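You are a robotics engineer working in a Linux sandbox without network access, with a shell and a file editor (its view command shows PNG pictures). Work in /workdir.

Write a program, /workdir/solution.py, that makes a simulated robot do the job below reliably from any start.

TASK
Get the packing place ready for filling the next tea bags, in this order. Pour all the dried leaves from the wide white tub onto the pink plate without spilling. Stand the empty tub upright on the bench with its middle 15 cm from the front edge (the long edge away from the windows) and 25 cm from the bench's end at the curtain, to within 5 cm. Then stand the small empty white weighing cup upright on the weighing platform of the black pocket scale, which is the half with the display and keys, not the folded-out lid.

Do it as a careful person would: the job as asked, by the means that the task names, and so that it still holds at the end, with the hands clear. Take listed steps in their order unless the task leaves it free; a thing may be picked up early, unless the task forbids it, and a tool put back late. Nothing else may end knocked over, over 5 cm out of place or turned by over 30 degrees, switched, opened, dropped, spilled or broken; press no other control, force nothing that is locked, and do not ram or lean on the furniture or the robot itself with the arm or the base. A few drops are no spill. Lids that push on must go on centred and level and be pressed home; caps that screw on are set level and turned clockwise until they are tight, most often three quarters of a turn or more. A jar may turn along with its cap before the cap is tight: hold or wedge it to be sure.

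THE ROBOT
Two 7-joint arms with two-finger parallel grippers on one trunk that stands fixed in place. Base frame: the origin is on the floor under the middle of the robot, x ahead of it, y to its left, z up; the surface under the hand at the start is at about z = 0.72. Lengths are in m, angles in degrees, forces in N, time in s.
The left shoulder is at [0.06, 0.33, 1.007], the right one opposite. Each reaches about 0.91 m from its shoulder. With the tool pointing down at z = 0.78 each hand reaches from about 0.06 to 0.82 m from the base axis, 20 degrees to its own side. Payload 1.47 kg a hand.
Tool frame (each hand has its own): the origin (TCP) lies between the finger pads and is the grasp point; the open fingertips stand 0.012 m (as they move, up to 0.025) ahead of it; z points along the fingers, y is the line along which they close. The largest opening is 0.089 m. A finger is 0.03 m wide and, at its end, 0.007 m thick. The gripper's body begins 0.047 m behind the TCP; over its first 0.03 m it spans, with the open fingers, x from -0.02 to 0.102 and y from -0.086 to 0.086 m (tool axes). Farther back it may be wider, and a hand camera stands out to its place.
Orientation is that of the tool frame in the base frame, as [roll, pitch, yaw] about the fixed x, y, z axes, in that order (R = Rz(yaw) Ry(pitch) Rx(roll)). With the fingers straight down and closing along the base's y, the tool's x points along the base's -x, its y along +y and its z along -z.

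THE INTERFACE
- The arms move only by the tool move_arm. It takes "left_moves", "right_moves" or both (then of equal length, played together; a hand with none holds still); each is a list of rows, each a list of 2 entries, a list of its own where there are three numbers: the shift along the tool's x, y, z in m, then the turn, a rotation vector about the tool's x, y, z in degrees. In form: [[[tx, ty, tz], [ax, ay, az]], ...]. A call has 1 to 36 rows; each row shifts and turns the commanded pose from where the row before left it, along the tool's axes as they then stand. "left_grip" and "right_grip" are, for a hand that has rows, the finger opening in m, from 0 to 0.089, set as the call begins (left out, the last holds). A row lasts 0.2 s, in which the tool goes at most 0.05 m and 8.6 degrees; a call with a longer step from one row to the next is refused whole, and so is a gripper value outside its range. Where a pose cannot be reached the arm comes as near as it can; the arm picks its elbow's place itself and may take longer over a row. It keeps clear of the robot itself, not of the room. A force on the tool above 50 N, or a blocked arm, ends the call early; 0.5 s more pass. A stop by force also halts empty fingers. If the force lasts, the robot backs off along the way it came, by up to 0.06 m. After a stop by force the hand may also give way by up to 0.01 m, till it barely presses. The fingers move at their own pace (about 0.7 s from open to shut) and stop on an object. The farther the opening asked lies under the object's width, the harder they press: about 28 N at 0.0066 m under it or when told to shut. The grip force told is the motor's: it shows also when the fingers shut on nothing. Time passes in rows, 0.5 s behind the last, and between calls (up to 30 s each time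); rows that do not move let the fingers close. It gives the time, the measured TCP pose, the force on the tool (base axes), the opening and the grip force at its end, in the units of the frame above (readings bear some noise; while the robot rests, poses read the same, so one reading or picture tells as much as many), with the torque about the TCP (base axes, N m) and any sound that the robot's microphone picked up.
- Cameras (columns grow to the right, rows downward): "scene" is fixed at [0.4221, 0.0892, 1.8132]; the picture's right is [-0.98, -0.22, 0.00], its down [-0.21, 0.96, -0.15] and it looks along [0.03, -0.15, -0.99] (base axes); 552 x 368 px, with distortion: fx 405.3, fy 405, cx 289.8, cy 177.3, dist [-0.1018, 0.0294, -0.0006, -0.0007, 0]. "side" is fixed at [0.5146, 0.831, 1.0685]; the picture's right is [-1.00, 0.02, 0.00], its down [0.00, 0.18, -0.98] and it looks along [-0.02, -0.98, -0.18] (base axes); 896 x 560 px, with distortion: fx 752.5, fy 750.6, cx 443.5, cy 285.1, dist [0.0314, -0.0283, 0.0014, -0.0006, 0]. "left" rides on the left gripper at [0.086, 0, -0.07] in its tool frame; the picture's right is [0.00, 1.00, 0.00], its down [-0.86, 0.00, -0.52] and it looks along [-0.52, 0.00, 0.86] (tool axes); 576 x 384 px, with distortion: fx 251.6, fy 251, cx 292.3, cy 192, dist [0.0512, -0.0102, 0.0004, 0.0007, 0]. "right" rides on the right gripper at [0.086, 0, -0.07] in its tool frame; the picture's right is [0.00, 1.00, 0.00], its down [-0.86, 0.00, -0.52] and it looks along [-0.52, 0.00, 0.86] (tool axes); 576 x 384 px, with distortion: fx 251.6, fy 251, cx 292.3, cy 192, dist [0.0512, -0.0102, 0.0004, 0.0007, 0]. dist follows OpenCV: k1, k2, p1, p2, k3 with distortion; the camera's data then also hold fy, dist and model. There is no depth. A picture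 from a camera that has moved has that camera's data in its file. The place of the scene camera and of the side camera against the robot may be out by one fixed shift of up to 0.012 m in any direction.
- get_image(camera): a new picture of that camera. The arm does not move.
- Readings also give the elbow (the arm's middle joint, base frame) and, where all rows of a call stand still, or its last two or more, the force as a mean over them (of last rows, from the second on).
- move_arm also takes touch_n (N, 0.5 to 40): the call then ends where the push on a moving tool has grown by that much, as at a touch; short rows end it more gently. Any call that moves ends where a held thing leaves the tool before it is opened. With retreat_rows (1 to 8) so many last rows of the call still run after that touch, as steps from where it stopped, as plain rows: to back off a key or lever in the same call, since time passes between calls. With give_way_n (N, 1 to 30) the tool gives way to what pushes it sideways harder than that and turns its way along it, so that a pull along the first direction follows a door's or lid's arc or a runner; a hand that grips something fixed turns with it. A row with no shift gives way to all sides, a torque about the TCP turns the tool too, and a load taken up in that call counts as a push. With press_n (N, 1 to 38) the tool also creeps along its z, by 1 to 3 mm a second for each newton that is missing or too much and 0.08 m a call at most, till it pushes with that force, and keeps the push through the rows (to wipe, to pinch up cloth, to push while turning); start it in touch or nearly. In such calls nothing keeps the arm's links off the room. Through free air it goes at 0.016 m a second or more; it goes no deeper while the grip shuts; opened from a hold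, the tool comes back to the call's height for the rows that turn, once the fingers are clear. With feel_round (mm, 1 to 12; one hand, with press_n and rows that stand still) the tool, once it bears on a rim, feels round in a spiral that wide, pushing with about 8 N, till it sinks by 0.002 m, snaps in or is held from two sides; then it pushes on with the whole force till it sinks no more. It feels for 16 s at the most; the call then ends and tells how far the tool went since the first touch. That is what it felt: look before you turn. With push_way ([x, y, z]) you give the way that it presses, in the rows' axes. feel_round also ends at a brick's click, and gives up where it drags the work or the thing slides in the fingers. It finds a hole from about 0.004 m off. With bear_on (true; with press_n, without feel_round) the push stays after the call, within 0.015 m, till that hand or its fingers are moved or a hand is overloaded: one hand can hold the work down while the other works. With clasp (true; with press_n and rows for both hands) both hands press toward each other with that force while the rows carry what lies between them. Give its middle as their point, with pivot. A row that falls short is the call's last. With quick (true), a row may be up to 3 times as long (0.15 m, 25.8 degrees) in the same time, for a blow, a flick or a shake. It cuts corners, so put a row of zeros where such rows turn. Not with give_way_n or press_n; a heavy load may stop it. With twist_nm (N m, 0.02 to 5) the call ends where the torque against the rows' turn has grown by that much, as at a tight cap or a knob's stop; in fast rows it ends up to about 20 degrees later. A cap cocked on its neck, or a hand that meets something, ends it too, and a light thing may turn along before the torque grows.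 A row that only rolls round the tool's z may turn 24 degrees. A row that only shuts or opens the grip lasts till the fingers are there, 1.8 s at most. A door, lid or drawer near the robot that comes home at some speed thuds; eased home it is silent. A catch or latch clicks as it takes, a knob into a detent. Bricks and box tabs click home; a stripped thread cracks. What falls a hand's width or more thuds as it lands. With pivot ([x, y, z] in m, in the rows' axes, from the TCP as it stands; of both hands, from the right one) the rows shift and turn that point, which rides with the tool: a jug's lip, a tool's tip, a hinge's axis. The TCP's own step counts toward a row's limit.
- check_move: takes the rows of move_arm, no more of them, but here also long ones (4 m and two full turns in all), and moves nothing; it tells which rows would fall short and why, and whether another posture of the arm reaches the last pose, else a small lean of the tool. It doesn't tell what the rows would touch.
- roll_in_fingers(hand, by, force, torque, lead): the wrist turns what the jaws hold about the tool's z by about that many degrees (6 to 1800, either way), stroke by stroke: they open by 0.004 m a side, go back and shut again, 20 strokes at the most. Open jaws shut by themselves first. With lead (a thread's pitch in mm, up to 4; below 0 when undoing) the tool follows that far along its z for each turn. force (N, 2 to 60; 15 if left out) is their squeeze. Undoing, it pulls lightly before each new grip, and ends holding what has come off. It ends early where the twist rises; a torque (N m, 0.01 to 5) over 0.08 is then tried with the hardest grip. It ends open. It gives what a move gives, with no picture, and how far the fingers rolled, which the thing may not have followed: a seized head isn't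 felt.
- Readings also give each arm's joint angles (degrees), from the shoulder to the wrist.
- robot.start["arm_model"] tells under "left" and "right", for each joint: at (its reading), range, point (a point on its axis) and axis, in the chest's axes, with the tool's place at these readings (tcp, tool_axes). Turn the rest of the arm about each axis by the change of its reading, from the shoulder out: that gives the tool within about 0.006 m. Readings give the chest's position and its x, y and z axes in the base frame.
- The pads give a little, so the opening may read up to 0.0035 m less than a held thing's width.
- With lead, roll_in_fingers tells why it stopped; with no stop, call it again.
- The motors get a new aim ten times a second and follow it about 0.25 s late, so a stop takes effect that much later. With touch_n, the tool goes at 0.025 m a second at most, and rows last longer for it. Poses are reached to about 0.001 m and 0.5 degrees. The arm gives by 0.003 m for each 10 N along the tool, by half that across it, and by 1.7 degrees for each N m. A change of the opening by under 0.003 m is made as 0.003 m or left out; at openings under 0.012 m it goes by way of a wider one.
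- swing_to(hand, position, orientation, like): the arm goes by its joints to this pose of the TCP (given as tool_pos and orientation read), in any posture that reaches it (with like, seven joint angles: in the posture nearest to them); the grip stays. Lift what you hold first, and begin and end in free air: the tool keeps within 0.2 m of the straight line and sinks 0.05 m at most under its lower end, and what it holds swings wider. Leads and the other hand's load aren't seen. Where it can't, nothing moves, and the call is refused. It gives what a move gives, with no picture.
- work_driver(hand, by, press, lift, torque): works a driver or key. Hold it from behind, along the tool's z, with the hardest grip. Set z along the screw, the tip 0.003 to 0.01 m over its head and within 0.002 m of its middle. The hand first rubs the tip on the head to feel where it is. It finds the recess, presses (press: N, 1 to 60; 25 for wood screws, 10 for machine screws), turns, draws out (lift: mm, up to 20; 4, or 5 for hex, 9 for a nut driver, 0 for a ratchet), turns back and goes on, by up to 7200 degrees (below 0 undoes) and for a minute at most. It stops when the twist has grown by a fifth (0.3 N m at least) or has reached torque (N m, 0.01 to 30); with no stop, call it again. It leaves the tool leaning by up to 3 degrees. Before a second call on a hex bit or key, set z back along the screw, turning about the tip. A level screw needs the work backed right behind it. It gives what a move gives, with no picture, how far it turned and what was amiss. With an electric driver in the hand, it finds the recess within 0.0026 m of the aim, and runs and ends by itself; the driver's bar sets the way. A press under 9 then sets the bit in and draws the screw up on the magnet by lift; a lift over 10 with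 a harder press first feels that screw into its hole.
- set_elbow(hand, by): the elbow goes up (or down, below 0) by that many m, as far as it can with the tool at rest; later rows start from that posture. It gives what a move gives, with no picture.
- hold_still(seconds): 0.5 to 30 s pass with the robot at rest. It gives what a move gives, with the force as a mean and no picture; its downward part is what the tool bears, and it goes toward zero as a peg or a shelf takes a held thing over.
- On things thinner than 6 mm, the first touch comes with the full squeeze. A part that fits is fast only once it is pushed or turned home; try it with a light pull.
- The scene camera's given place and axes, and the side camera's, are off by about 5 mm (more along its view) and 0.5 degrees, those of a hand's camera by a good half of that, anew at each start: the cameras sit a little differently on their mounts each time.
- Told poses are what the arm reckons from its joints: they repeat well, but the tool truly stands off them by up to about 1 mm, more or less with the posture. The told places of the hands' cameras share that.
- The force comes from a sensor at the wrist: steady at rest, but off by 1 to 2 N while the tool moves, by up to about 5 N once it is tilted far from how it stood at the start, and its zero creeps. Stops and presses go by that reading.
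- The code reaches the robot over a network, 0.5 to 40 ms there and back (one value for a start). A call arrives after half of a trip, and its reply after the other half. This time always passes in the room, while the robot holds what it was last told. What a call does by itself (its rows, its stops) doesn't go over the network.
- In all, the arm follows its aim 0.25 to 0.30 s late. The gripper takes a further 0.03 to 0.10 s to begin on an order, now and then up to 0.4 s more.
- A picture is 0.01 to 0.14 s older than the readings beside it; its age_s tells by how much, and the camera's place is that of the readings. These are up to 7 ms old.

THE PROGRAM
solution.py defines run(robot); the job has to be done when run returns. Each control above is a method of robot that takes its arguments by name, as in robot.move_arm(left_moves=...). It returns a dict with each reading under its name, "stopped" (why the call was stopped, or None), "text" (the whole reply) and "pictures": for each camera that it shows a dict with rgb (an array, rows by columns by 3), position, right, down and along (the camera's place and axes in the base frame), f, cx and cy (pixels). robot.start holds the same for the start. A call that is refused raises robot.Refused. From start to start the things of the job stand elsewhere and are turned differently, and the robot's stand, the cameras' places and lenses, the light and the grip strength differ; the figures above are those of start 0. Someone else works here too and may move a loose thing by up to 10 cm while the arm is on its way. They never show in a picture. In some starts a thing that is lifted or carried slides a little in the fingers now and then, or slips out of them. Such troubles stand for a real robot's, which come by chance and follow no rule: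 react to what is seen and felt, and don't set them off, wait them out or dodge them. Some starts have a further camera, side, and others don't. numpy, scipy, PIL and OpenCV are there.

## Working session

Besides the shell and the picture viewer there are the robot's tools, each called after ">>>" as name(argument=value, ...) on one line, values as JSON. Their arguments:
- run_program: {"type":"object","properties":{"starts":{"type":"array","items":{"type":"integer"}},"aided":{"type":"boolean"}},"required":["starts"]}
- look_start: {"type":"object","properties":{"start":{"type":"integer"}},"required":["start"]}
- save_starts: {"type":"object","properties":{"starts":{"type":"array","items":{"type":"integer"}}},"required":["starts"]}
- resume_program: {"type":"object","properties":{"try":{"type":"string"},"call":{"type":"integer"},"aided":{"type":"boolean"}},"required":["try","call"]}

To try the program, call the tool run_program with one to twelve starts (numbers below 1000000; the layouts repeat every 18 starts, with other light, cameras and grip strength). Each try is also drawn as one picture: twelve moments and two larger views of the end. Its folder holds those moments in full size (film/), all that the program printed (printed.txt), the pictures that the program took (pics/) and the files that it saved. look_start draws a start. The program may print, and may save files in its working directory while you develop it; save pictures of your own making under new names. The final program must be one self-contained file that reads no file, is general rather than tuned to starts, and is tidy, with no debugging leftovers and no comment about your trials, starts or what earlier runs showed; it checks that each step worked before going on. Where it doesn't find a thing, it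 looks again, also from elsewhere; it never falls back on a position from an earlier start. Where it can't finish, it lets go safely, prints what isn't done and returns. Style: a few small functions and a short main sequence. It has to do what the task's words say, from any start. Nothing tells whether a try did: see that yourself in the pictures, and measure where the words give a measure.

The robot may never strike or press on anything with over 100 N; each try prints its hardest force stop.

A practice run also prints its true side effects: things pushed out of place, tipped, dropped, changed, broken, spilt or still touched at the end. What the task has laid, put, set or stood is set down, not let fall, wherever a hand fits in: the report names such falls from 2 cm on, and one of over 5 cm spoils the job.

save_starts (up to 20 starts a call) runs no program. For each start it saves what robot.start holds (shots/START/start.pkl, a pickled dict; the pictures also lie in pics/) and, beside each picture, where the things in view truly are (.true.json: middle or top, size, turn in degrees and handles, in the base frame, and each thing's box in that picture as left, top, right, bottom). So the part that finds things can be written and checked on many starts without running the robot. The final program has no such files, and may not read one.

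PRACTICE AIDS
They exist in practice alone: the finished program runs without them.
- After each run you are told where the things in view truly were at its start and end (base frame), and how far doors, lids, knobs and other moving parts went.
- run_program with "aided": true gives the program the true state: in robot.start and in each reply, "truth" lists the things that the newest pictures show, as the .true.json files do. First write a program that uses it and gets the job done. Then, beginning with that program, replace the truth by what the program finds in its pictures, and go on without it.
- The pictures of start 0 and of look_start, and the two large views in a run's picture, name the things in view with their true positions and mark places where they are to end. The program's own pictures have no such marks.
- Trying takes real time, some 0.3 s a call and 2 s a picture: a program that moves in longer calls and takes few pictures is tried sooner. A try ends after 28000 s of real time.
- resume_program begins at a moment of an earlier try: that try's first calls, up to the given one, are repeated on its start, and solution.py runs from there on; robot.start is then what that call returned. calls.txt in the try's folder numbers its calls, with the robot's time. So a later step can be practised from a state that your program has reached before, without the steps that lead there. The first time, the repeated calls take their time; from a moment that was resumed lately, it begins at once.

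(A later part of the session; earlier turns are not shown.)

>>> run_program(starts=[4023,4024,4025,4026,4027,4028,4029,4030,4031])

```text
start 4023: the program ran to its end; ended at 96 s after 64 calls; force stops 0; side effects: none; picture: runs/037_start4023/film.png
truly, at the start (base frame, m): leaf tub middle [0.323, 0.252, 0.748], turned 59.0 degrees; plastic plate middle [0.765, 0.11, 0.734], turned -90.0 degrees; packing bench top [0.585, -0.21, 0.72], turned -90.0 degrees; weighing cup middle [0.329, -0.334, 0.738], turned 141.0 degrees; scale platform top [0.727, -0.07, 0.74], turned -96.0 degrees; unsealed tea bag middle [0.599, 0.113, 0.725], its own corners [[0.621, 0.153, 0.726], [0.567, 0.146, 0.726], [0.577, 0.076, 0.725], [0.631, 0.084, 0.725]], 100% lying open; dried leaf middle [0.574, 0.026, 0.724], turned 45.0 degrees; dried leaf middle [0.586, 0.038, 0.724], turned 8.0 degrees; crimping iron jaw middle [0.601, -0.043, 0.735], turned to 16.0 degrees (shut 16.0, open 0.0); dried leaf middle [0.645, 0.348, 0.724], turned 15.0 degrees
truly, at the end (base frame, m): leaf tub middle [0.38, 0.197, 0.748], turned 60.0 degrees; plastic plate middle [0.765, 0.11, 0.734], turned -90.0 degrees; packing bench top [0.585, -0.21, 0.72], turned -90.0 degrees; weighing cup middle [0.727, -0.069, 0.758], turned -144.0 degrees; scale platform top [0.727, -0.07, 0.74], turned -96.0 degrees; scale tare key middle [0.687, -0.083, 0.737], slid to -0.0 (shut 0.0, open 0.002); scale power key middle [0.676, -0.082, 0.737], slid to -0.0 (shut 0.0, open 0.002); crimping iron switch middle [0.639, -0.081, 0.747], slid to 0.007 (shut 0.0, open 0.007); pocket scale middle [0.714, -0.067, 0.732], turned -96.0 degrees; scale lid middle [0.708, -0.127, 0.739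], turned to 180.0 degrees (shut 0.0, open 180.0); mini crimping iron middle [0.632, -0.062, 0.735], turned 93.0 degrees; crimping iron jaw middle [0.601, -0.043, 0.735], turned to 16.0 degrees (shut 16.0, open 0.0); dried leaf middle [0.822, -0.129, 0.724], turned -60.0 degrees; dry stalk middle [0.747, -0.191, 0.724], turned -90.0 degrees; dried leaf middle [0.586, 0.038, 0.724], turned 8.0 degrees; dried leaf middle [0.574, 0.026, 0.724], turned 45.0 degrees
truly, parts that move: crimping iron jaw turns from 16 (shut) to 0 (open) degrees: 16 at the start, 16 to 16 on the way, 16 at the end; scale power key slides from 0 (shut) to 2 (open) mm: -0 at the start, -0 to -0 on the way, -0 at the end; scale tare key slides from 0 (shut) to 2 (open) mm: -0 at the start, -0 to -0 on the way, -0 at the end; scale lid turns from 0 (shut) to 180 (open) degrees: 180 at the start, 180 to 180 on the way, 180 at the end; crimping iron switch slides from 0 (shut) to 7 (open) mm: 7 at the start, 7 to 7 on the way, 7 at the end

start 4024: the program ran to its end; ended at 98 s after 60 calls; force stops 0; side effects: none; picture: runs/037_start4024/film.png
truly, at the start (base frame, m): leaf tub middle [0.404, 0.044, 0.748], turned 17.0 degrees; plastic plate middle [0.815, 0.06, 0.734], turned -90.0 degrees; packing bench top [0.635, -0.26, 0.72], turned -90.0 degrees; weighing cup middle [0.49, -0.243, 0.738], turned -45.0 degrees; scale platform top [0.922, -0.229, 0.74], turned 18.0 degrees; leaf sack middle [0.777, -0.407, 0.908], turned -90.0 degrees; crimping iron cord middle [0.703, -0.54, 0.729]; mini crimping iron middle [0.682, -0.112, 0.735], turned 93.0 degrees; crimping iron jaw middle [0.651, -0.093, 0.735], turned to 16.0 degrees (shut 16.0, open 0.0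); dried leaf middle [0.624, -0.024, 0.724], turned 45.0 degrees
truly, at the end (base frame, m): leaf tub middle [0.435, 0.148, 0.748], turned 19.0 degrees; plastic plate middle [0.815, 0.06, 0.734], turned -90.0 degrees; packing bench top [0.635, -0.26, 0.72], turned -90.0 degrees; weighing cup middle [0.924, -0.23, 0.758], turned -4.0 degrees; scale platform top [0.922, -0.229, 0.74], turned 18.0 degrees; pocket scale middle [0.924, -0.242, 0.732], turned 18.0 degrees; scale tare key middle [0.95, -0.26, 0.737], slid to -0.0 (shut 0.0, open 0.002); dried leaf middle [0.872, -0.179, 0.724], turned -60.0 degrees; scale power key middle [0.953, -0.27, 0.737], slid to -0.0 (shut 0.0, open 0.002); scale lid middle [0.982, -0.223, 0.739], turned to 180.0 degrees (shut 0.0, open 180.0); empty plastic bag middle [0.938, -0.35, 0.73], its own corners [[0.882, -0.316, 0.728], [0.897, -0.393, 0.729], [0.997, -0.384, 0.732], [0.966, -0.307, 0.73]], 95% lying open; leaf sack middle [0.777, -0.407, 0.908], turned -90.0 degrees; filter bag pack middle [1.009, -0.12, 0.739], turned -85.0 degrees; kraft pouch middle [1.032, -0.206, 0.728], its own corners [[1.09, -0.248, 0.728], [1.093, -0.168, 0.728], [0.978, -0.164, 0.728], [0.975, -0.244, 0.728]], 100% lying open; kraft pouch middle [1.034, -0.206, 0.727], its own corners [[1.093, -0.246, 0.727], [1.093, -0.166, 0.727], [0.978, -0.166, 0.727], [0.978, -0.246, 0.727]], 100% lying open; dried leaf middle [0.968, -0.072, 0.724], turned -125.0 degrees
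truly, parts that move: crimping iron jaw turns from 16 (shut) to 0 (open) degrees: 16 at the start, 16 to 16 on the way, 16 at the end; crimping iron switch slides from 0 (shut) to 7 (open) mm: 7 at the start, 7 to 7 on the way, 7 at the end; scale tare key slides from 0 (shut) to 2 (open) mm: -0 at the start, -0 to -0 on the way, -0 at the end; scale lid turns from 0 (shut) to 180 (open) degrees: 180 at the start, 180 to 180 on the way, 180 at the end; scale power key slides from 0 (shut) to 2 (open) mm: -0 at the start, -0 to -0 on the way, -0 at the end

start 4025: the program ran to its end; ended at 115 s after 83 calls; force stops 0; side effects: none; picture: runs/037_start4025/film.png
truly, at the start (base frame, m): leaf tub middle [0.378, 0.037, 0.748], turned -105.0 degrees; plastic plate middle [0.765, 0.11, 0.734], turned -90.0 degrees; packing bench top [0.585, -0.21, 0.72], turned -90.0 degrees; weighing cup middle [0.304, -0.199, 0.738], turned -138.0 degrees; scale platform top [0.727, -0.07, 0.74], turned -96.0 degrees; unsealed tea bag middle [0.599, 0.113, 0.725], its own corners [[0.621, 0.153, 0.726], [0.567, 0.146, 0.726], [0.577, 0.076, 0.725], [0.631, 0.084, 0.725]], 100% lying open; dried leaf middle [0.574, 0.026, 0.724], turned 45.0 degrees; dried leaf middle [0.586, 0.038, 0.724], turned 8.0 degrees; crimping iron jaw middle [0.601, -0.043, 0.735], turned to 16.0 degrees (shut 16.0, open 0.0); dried leaf middle [0.652, 0.294, 0.724], turned -15.0 degrees; mini crimping iron middle [0.632, -0.062, 0.735], turned 93.0 degrees; dried leaf middle [0.645, 0.348, 0.724], turned 15.0 degrees
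truly, at the end (base frame, m): leaf tub middle [0.388, 0.192, 0.748], turned -102.0 degrees; plastic plate middle [0.765, 0.11, 0.734], turned -90.0 degrees; packing bench top [0.585, -0.21, 0.72], turned -90.0 degrees; weighing cup middle [0.726, -0.071, 0.758], turned -87.0 degrees; scale platform top [0.727, -0.07, 0.74], turned -96.0 degrees; scale tare key middle [0.687, -0.083, 0.737], slid to -0.0 (shut 0.0, open 0.002); scale power key middle [0.676, -0.082, 0.737], slid to -0.0 (shut 0.0, open 0.002); crimping iron switch middle [0.639, -0.081, 0.747], slid to 0.007 (shut 0.0, open 0.007); pocket scale middle [0.714, -0.067, 0.732], turned -96.0 degrees; scale lid middle [0.708, -0.127, 0.739], turned to 180.0 degrees (shut 0.0, open 180.0); mini crimping iron middle [0.632, -0.062, 0.735], turned 93.0 degrees; crimping iron jaw middle [0.601, -0.043, 0.735], turned to 16.0 degrees (shut 16.0, open 0.0); dried leaf middle [0.822, -0.129, 0.724], turned -60.0 degrees; dry stalk middle [0.747, -0.191, 0.724], turned -90.0 degrees; dried leaf middle [0.586, 0.038, 0.724], turned 8.0 degrees; dried leaf middle [0.574, 0.026, 0.724], turned 45.0 degrees
truly, parts that move: crimping iron jaw turns from 16 (shut) to 0 (open) degrees: 16 at the start, 16 to 16 on the way, 16 at the end; scale power key slides from 0 (shut) to 2 (open) mm: -0 at the start, -0 to -0 on the way, -0 at the end; scale tare key slides from 0 (shut) to 2 (open) mm: -0 at the start, -0 to -0 on the way, -0 at the end; scale lid turns from 0 (shut) to 180 (open) degrees: 180 at the start, 180 to 180 on the way, 180 at the end; crimping iron switch slides from 0 (shut) to 7 (open) mm: 7 at the start, 7 to 7 on the way, 7 at the end

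start 4026: the program ran to its end; ended at 94 s after 60 calls; force stops 0; side effects: none; picture: runs/037_start4026/film.png
truly, at the start (base frame, m): leaf tub middle [0.506, 0.291, 0.748], turned 0.0 degrees; plastic plate middle [0.765, 0.11, 0.734], turned -90.0 degrees; packing bench top [0.585, -0.21, 0.72], turned -90.0 degrees; weighing cup middle [0.533, 0.025, 0.738], turned -86.0 degrees; scale platform top [0.747, -0.108, 0.74], turned -72.0 degrees; crimping iron jaw middle [0.601, -0.043, 0.735], turned to 16.0 degrees (shut 16.0, open 0.0); mini crimping iron middle [0.632, -0.062, 0.735], turned 93.0 degrees; dried leaf middle [0.586, 0.038, 0.724], turned 8.0 degrees; scale power key middle [0.706, -0.139, 0.737], slid to -0.0 (shut 0.0, open 0.002); scale tare key middle [0.716, -0.136, 0.737], slid to -0.0 (shut 0.0, open 0.002); dried leaf middle [0.645, 0.348, 0.724], turned 15.0 degrees; unsealed tea bag middle [0.599, 0.113, 0.725], its own corners [[0.621, 0.153, 0.726], [0.567, 0.146, 0.726], [0.577, 0.076, 0.725], [0.631, 0.084, 0.725]], 100% lying open; leaf sack middle [0.727, -0.357, 0.908], turned -90.0 degrees; pocket scale middle [0.734, -0.11, 0.732], turned -72.0 degrees; scale lid middle [0.752, -0.168, 0.739], turned to 180.0 degrees (shut 0.0, open 180.0); dried leaf middle [0.721, 0.354, 0.724], turned -28.0 degrees
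truly, at the end (base frame, m): leaf tub middle [0.387, 0.195, 0.748], turned -7.0 degrees; plastic plate middle [0.765, 0.11, 0.734], turned -90.0 degrees; packing bench top [0.585, -0.21, 0.72], turned -90.0 degrees; weighing cup middle [0.747, -0.107, 0.758], turned -83.0 degrees; scale platform top [0.747, -0.108, 0.74], turned -72.0 degrees; scale tare key middle [0.716, -0.136, 0.737], slid to -0.0 (shut 0.0, open 0.002); pocket scale middle [0.734, -0.11, 0.732], turned -72.0 degrees; scale power key middle [0.706, -0.139, 0.737], slid to -0.0 (shut 0.0, open 0.002); crimping iron switch middle [0.639, -0.081, 0.747], slid to 0.007 (shut 0.0, open 0.007); scale lid middle [0.752, -0.168, 0.739], turned to 180.0 degrees (shut 0.0, open 180.0); mini crimping iron middle [0.632, -0.062, 0.735], turned 93.0 degrees; dried leaf middle [0.822, -0.129, 0.724], turned -60.0 degrees; crimping iron jaw middle [0.601, -0.043, 0.735], turned to 16.0 degrees (shut 16.0, open 0.0); plastic spoon middle [0.769, 0.075, 0.73], turned 71.0 degrees; leaf sack middle [0.727, -0.357, 0.908], turned -90.0 degrees; dried leaf middle [0.918, -0.022, 0.724], turned -125.0 degrees
truly, parts that move: crimping iron jaw turns from 16 (shut) to 0 (open) degrees: 16 at the start, 16 to 16 on the way, 16 at the end; scale power key slides from 0 (shut) to 2 (open) mm: -0 at the start, -0 to -0 on the way, -0 at the end; scale tare key slides from 0 (shut) to 2 (open) mm: -0 at the start, -0 to -0 on the way, -0 at the end; scale lid turns from 0 (shut) to 180 (open) degrees: 180 at the start, 180 to 180 on the way, 180 at the end; crimping iron switch slides from 0 (shut) to 7 (open) mm: 7 at the start, 7 to 7 on the way, 7 at the end

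start 4027: the program ran to its end; ended at 97 s after 60 calls; force stops 0; side effects: none; picture: runs/037_start4027/film.png
truly, at the start (base frame, m): leaf tub middle [0.469, 0.138, 0.748], turned -12.0 degrees; plastic plate middle [0.865, 0.11, 0.734], turned -90.0 degrees; packing bench top [0.685, -0.21, 0.72], turned -90.0 degrees; weighing cup middle [0.393, -0.103, 0.738], turned -169.0 degrees; scale platform top [0.593, -0.045, 0.737], turned 119.0 degrees; scale lid middle [0.576, 0.013, 0.735], turned to 180.0 degrees (shut 0.0, open 180.0); pocket scale middle [0.605, -0.04, 0.728], turned 119.0 degrees; scale tare key middle [0.618, -0.011, 0.734], slid to -0.0 (shut 0.0, open 0.002); scale power key middle [0.627, -0.006, 0.734], slid to -0.0 (shut 0.0, open 0.002); unsealed tea bag middle [0.699, 0.113, 0.725], its own corners [[0.721, 0.153, 0.726], [0.667, 0.146, 0.726], [0.677, 0.076, 0.725], [0.731, 0.084, 0.725]], 100% lying open
truly, at the end (base frame, m): leaf tub middle [0.484, 0.198, 0.748], turned -14.0 degrees; plastic plate middle [0.865, 0.11, 0.734], turned -90.0 degrees; packing bench top [0.685, -0.21, 0.72], turned -90.0 degrees; weighing cup middle [0.592, -0.043, 0.755], turned -170.0 degrees; scale platform top [0.593, -0.045, 0.737], turned 119.0 degrees; scale lid middle [0.576, 0.013, 0.735], turned to 180.0 degrees (shut 0.0, open 180.0); scale tare key middle [0.618, -0.011, 0.734], slid to -0.0 (shut 0.0, open 0.002); pocket scale middle [0.605, -0.04, 0.728], turned 119.0 degrees; scale power key middle [0.627, -0.006, 0.734], slid to -0.0 (shut 0.0, open 0.002); dried leaf middle [0.674, 0.026, 0.724], turned 45.0 degrees; crimping iron jaw middle [0.701, -0.043, 0.735], turned to 16.0 degrees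 (shut 16.0, open 0.0); dried leaf middle [0.686, 0.038, 0.724], turned 8.0 degrees; crimping iron switch middle [0.739, -0.081, 0.747], slid to 0.007 (shut 0.0, open 0.007); mini crimping iron middle [0.732, -0.062, 0.735], turned 93.0 degrees; unsealed tea bag middle [0.699, 0.113, 0.725], its own corners [[0.721, 0.153, 0.726], [0.667, 0.146, 0.726], [0.677, 0.076, 0.725], [0.731, 0.084, 0.725]], 100% lying open; plastic spoon middle [0.869, 0.075, 0.73], turned 72.0 degrees
truly, parts that move: scale lid turns from 0 (shut) to 180 (open) degrees: 180 at the start, 180 to 180 on the way, 180 at the end; scale tare key slides from 0 (shut) to 2 (open) mm: -0 at the start, -0 to -0 on the way, -0 at the end; scale power key slides from 0 (shut) to 2 (open) mm: -0 at the start, -0 to -0 on the way, -0 at the end; crimping iron jaw turns from 16 (shut) to 0 (open) degrees: 16 at the start, 16 to 16 on the way, 16 at the end; crimping iron switch slides from 0 (shut) to 7 (open) mm: 7 at the start, 7 to 7 on the way, 7 at the end

start 4028: the program ran to its end; ended at 96 s after 60 calls; force stops 0; side effects: none; picture: runs/037_start4028/film.png
truly, at the start (base frame, m): leaf tub middle [0.519, 0.209, 0.748], turned -36.0 degrees; plastic plate middle [0.815, 0.01, 0.734], turned -90.0 degrees; packing bench top [0.635, -0.31, 0.72], turned -90.0 degrees; weighing cup middle [0.493, -0.409, 0.738], turned 13.0 degrees; scale platform top [0.79, -0.208, 0.74], turned -100.0 degrees; unsealed tea bag middle [0.649, 0.013, 0.725], its own corners [[0.671, 0.053, 0.726], [0.617, 0.046, 0.726], [0.627, -0.024, 0.725], [0.681, -0.016, 0.725]], 100% lying open; dried leaf middle [0.636, -0.062, 0.724], turned 8.0 degrees; dried leaf middle [0.624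, -0.074, 0.724], turned 45.0 degrees
truly, at the end (base frame, m): leaf tub middle [0.436, 0.096, 0.748], turned -36.0 degrees; plastic plate middle [0.815, 0.01, 0.734], turned -90.0 degrees; packing bench top [0.635, -0.31, 0.72], turned -90.0 degrees; weighing cup middle [0.791, -0.208, 0.758], turned 41.0 degrees; scale platform top [0.79, -0.208, 0.74], turned -100.0 degrees; scale tare key middle [0.75, -0.217, 0.737], slid to -0.0 (shut 0.0, open 0.002); scale power key middle [0.739, -0.215, 0.737], slid to -0.0 (shut 0.0, open 0.002); pocket scale middle [0.777, -0.203, 0.732], turned -100.0 degrees; crimping iron switch middle [0.689, -0.181, 0.747], slid to 0.007 (shut 0.0, open 0.007); scale lid middle [0.766, -0.263, 0.739], turned to 180.0 degrees (shut 0.0, open 180.0); mini crimping iron middle [0.682, -0.162, 0.735], turned 93.0 degrees; dry stalk middle [0.797, -0.291, 0.724], turned -90.0 degrees; dried leaf middle [0.872, -0.229, 0.724], turned -60.0 degrees; crimping iron jaw middle [0.651, -0.143, 0.735], turned to 16.0 degrees (shut 16.0, open 0.0); dried leaf middle [0.789, -0.309, 0.724], turned 10.0 degrees; plastic spoon middle [0.819, -0.025, 0.73], turned 71.0 degrees
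truly, parts that move: crimping iron jaw turns from 16 (shut) to 0 (open) degrees: 16 at the start, 16 to 16 on the way, 16 at the end; scale power key slides from 0 (shut) to 2 (open) mm: -0 at the start, -0 to -0 on the way, -0 at the end; crimping iron switch slides from 0 (shut) to 7 (open) mm: 7 at the start, 7 to 7 on the way, 7 at the end; scale tare key slides from 0 (shut) to 2 (open) mm: -0 at the start, -0 to -0 on the way, -0 at the end; scale lid turns from 0 (shut) to 180 (open) degrees: 180 at the start, 180 to 180 on the way, 180 at the end

start 4029: the program ran to its end; ended at 95 s after 60 calls; force stops 0; side effects: none; picture: runs/037_start4029/film.png
truly, at the start (base frame, m): leaf tub middle [0.368, -0.057, 0.748], turned -132.0 degrees; plastic plate middle [0.765, 0.01, 0.734], turned -90.0 degrees; packing bench top [0.585, -0.31, 0.72], turned -90.0 degrees; weighing cup middle [0.494, -0.432, 0.738], turned -18.0 degrees; scale platform top [0.727, -0.17, 0.74], turned -96.0 degrees; unsealed tea bag middle [0.599, 0.013, 0.725], its own corners [[0.621, 0.053, 0.726], [0.567, 0.046, 0.726], [0.577, -0.024, 0.725], [0.631, -0.016, 0.725]], 100% lying open; dried leaf middle [0.586, -0.062, 0.724], turned 8.0 degrees; dried leaf middle [0.574, -0.074, 0.724], turned 45.0 degrees; dried leaf middle [0.652, 0.194, 0.724], turned -15.0 degrees; crimping iron jaw middle [0.601, -0.143, 0.735], turned to 16.0 degrees (shut 16.0, open 0.0); dried leaf middle [0.645, 0.248, 0.724], turned 15.0 degrees; mini crimping iron middle [0.632, -0.162, 0.735], turned 93.0 degrees; leaf sack middle [0.727, -0.457, 0.908], turned -90.0 degrees; scale power key middle [0.676, -0.182, 0.737], slid to -0.0 (shut 0.0, open 0.002);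 scale tare key middle [0.687, -0.183, 0.737], slid to -0.0 (shut 0.0, open 0.002); scale lid middle [0.708, -0.227, 0.739], turned to 180.0 degrees (shut 0.0, open 180.0)
truly, at the end (base frame, m): leaf tub middle [0.382, 0.095, 0.748], turned -131.0 degrees; plastic plate middle [0.765, 0.01, 0.734], turned -90.0 degrees; packing bench top [0.585, -0.31, 0.72], turned -90.0 degrees; weighing cup middle [0.727, -0.169, 0.758], turned 12.0 degrees; scale platform top [0.727, -0.17, 0.74], turned -96.0 degrees; scale tare key middle [0.687, -0.183, 0.737], slid to -0.0 (shut 0.0, open 0.002); scale power key middle [0.676, -0.182, 0.737], slid to -0.0 (shut 0.0, open 0.002); pocket scale middle [0.714, -0.167, 0.732], turned -96.0 degrees; crimping iron switch middle [0.639, -0.181, 0.747], slid to 0.007 (shut 0.0, open 0.007); scale lid middle [0.708, -0.227, 0.739], turned to 180.0 degrees (shut 0.0, open 180.0); mini crimping iron middle [0.632, -0.162, 0.735], turned 93.0 degrees; crimping iron jaw middle [0.601, -0.143, 0.735], turned to 16.0 degrees (shut 16.0, open 0.0); dried leaf middle [0.822, -0.229, 0.724], turned -60.0 degrees; dry stalk middle [0.747, -0.291, 0.724], turned -90.0 degrees; dried leaf middle [0.586, -0.062, 0.724], turned 8.0 degrees; plastic spoon middle [0.769, -0.025, 0.73], turned 72.0 degrees
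truly, parts that move: crimping iron jaw turns from 16 (shut) to 0 (open) degrees: 16 at the start, 16 to 16 on the way, 16 at the end; scale power key slides from 0 (shut) to 2 (open) mm: -0 at the start, -0 to -0 on the way, -0 at the end; scale tare key slides from 0 (shut) to 2 (open) mm: -0 at the start, -0 to -0 on the way, -0 at the end; scale lid turns from 0 (shut) to 180 (open) degrees: 180 at the start, 180 to 180 on the way, 180 at the end; crimping iron switch slides from 0 (shut) to 7 (open) mm: 7 at the start, 7 to 7 on the way, 7 at the end

start 4030: the program ran to its end; ended at 99 s after 66 calls; force stops 0; side effects: none; picture: runs/037_start4030/film.png
truly, at the start (base frame, m): leaf tub middle [0.446, 0.123, 0.748], turned 92.0 degrees; plastic plate middle [0.765, 0.11, 0.734], turned -90.0 degrees; packing bench top [0.585, -0.21, 0.72], turned -90.0 degrees; weighing cup middle [0.336, -0.14, 0.738], turned 50.0 degrees; scale platform top [0.754, -0.109, 0.74], turned 88.0 degrees; unsealed tea bag middle [0.599, 0.113, 0.725], its own corners [[0.621, 0.153, 0.726], [0.567, 0.146, 0.726], [0.577, 0.077, 0.725], [0.631, 0.084, 0.725]], 100% lying open; dried leaf middle [0.586, 0.038, 0.724], turned 8.0 degrees; dried leaf middle [0.574, 0.026, 0.724], turned 45.0 degrees; dried leaf middle [0.645, 0.348, 0.724], turned 15.0 degrees; crimping iron jaw middle [0.601, -0.043, 0.735], turned to 16.0 degrees (shut 16.0, open 0.0); mini crimping iron middle [0.632, -0.062, 0.735], turned 93.0 degrees
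truly, at the end (base frame, m): leaf tub middle [0.383, 0.197, 0.748], turned 90.0 degrees; plastic plate middle [0.765, 0.11, 0.734], turned -90.0 degrees; packing bench top [0.585, -0.21, 0.72], turned -90.0 degrees; weighing cup middle [0.754, -0.107, 0.758], turned 74.0 degrees; scale platform top [0.754, -0.109, 0.74], turned 88.0 degrees; scale lid middle [0.769, -0.05, 0.739], turned to 180.0 degrees (shut 0.0, open 180.0); pocket scale middle [0.767, -0.111, 0.732], turned 88.0 degrees; scale tare key middle [0.792, -0.093, 0.737], slid to -0.0 (shut 0.0, open 0.002); scale power key middle [0.803, -0.093, 0.737], slid to -0.0 (shut 0.0, open 0.002); crimping iron switch middle [0.639, -0.081, 0.747], slid to 0.007 (shut 0.0, open 0.007); mini crimping iron middle [0.632, -0.062, 0.735], turned 93.0 degrees; dried leaf middle [0.822, -0.129, 0.724], turned -60.0 degrees; dry stalk middle [0.747, -0.191, 0.724], turned -90.0 degrees; dried leaf middle [0.739, -0.209, 0.724], turned 10.0 degrees; crimping iron jaw middle [0.601, -0.043, 0.735], turned to 16.0 degrees (shut 16.0, open 0.0); plastic spoon middle [0.769, 0.076, 0.73], turned 71.0 degrees
truly, parts that move: crimping iron jaw turns from 16 (shut) to 0 (open) degrees: 16 at the start, 16 to 16 on the way, 16 at the end; scale lid turns from 0 (shut) to 180 (open) degrees: 180 at the start, 180 to 180 on the way, 180 at the end; scale tare key slides from 0 (shut) to 2 (open) mm: -0 at the start, -0 to -0 on the way, -0 at the end; scale power key slides from 0 (shut) to 2 (open) mm: -0 at the start, -0 to -0 on the way, -0 at the end; crimping iron switch slides from 0 (shut) to 7 (open) mm: 7 at the start, 7 to 7 on the way, 7 at the end

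start 4031: the program ran to its end; ended at 108 s after 71 calls; force stops 0; side effects: none; picture: runs/037_start4031/film.png
truly, at the start (base frame, m): leaf tub middle [0.358, 0.028, 0.748], turned -154.0 degrees; plastic plate middle [0.815, 0.01, 0.734], turned -90.0 degrees; packing bench top [0.635, -0.31, 0.72], turned -90.0 degrees; weighing cup middle [0.546, -0.276, 0.738], turned 50.0 degrees; scale platform top [0.782, -0.186, 0.74], turned -28.0 degrees; crimping iron jaw middle [0.651, -0.143, 0.735], turned to 16.0 degrees (shut 16.0, open 0.0)
truly, at the end (base frame, m): leaf tub middle [0.436, 0.094, 0.748], turned -158.0 degrees; plastic plate middle [0.815, 0.01, 0.734], turned -90.0 degrees; packing bench top [0.635, -0.31, 0.72], turned -90.0 degrees; weighing cup middle [0.783, -0.185, 0.758], turned 73.0 degrees; scale platform top [0.782, -0.186, 0.74], turned -28.0 degrees; crimping iron switch middle [0.689, -0.181, 0.747], slid to 0.007 (shut 0.0, open 0.007); pocket scale middle [0.774, -0.197, 0.732], turned -28.0 degrees; scale tare key middle [0.779, -0.227, 0.737], slid to -0.0 (shut 0.0, open 0.002); scale power key middle [0.774, -0.237, 0.737], slid to -0.0 (shut 0.0, open 0.002); mini crimping iron middle [0.682, -0.162, 0.735], turned 93.0 degrees; scale lid middle [0.828, -0.225, 0.739], turned to 180.0 degrees (shut 0.0, open 180.0); crimping iron jaw middle [0.651, -0.143, 0.735], turned to 16.0 degrees (shut 16.0, open 0.0); dry stalk middle [0.797, -0.291, 0.724], turned -90.0 degrees; dried leaf middle [0.872, -0.229, 0.724], turned -60.0 degrees; dried leaf middle [0.789, -0.309, 0.724], turned 10.0 degrees; dried leaf middle [0.636, -0.062, 0.724], turned 8.0 degrees
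truly, parts that move: crimping iron jaw turns from 16 (shut) to 0 (open) degrees: 16 at the start, 16 to 16 on the way, 16 at the end; scale tare key slides from 0 (shut) to 2 (open) mm: -0 at the start, -0 to -0 on the way, -0 at the end; scale power key slides from 0 (shut) to 2 (open) mm: -0 at the start, -0 to -0 on the way, -0 at the end; scale lid turns from 0 (shut) to 180 (open) degrees: 180 at the start, 180 to 180 on the way, 180 at the end; crimping iron switch slides from 0 (shut) to 7 (open) mm: 7 at the start, 7 to 7 on the way, 7 at the end
```

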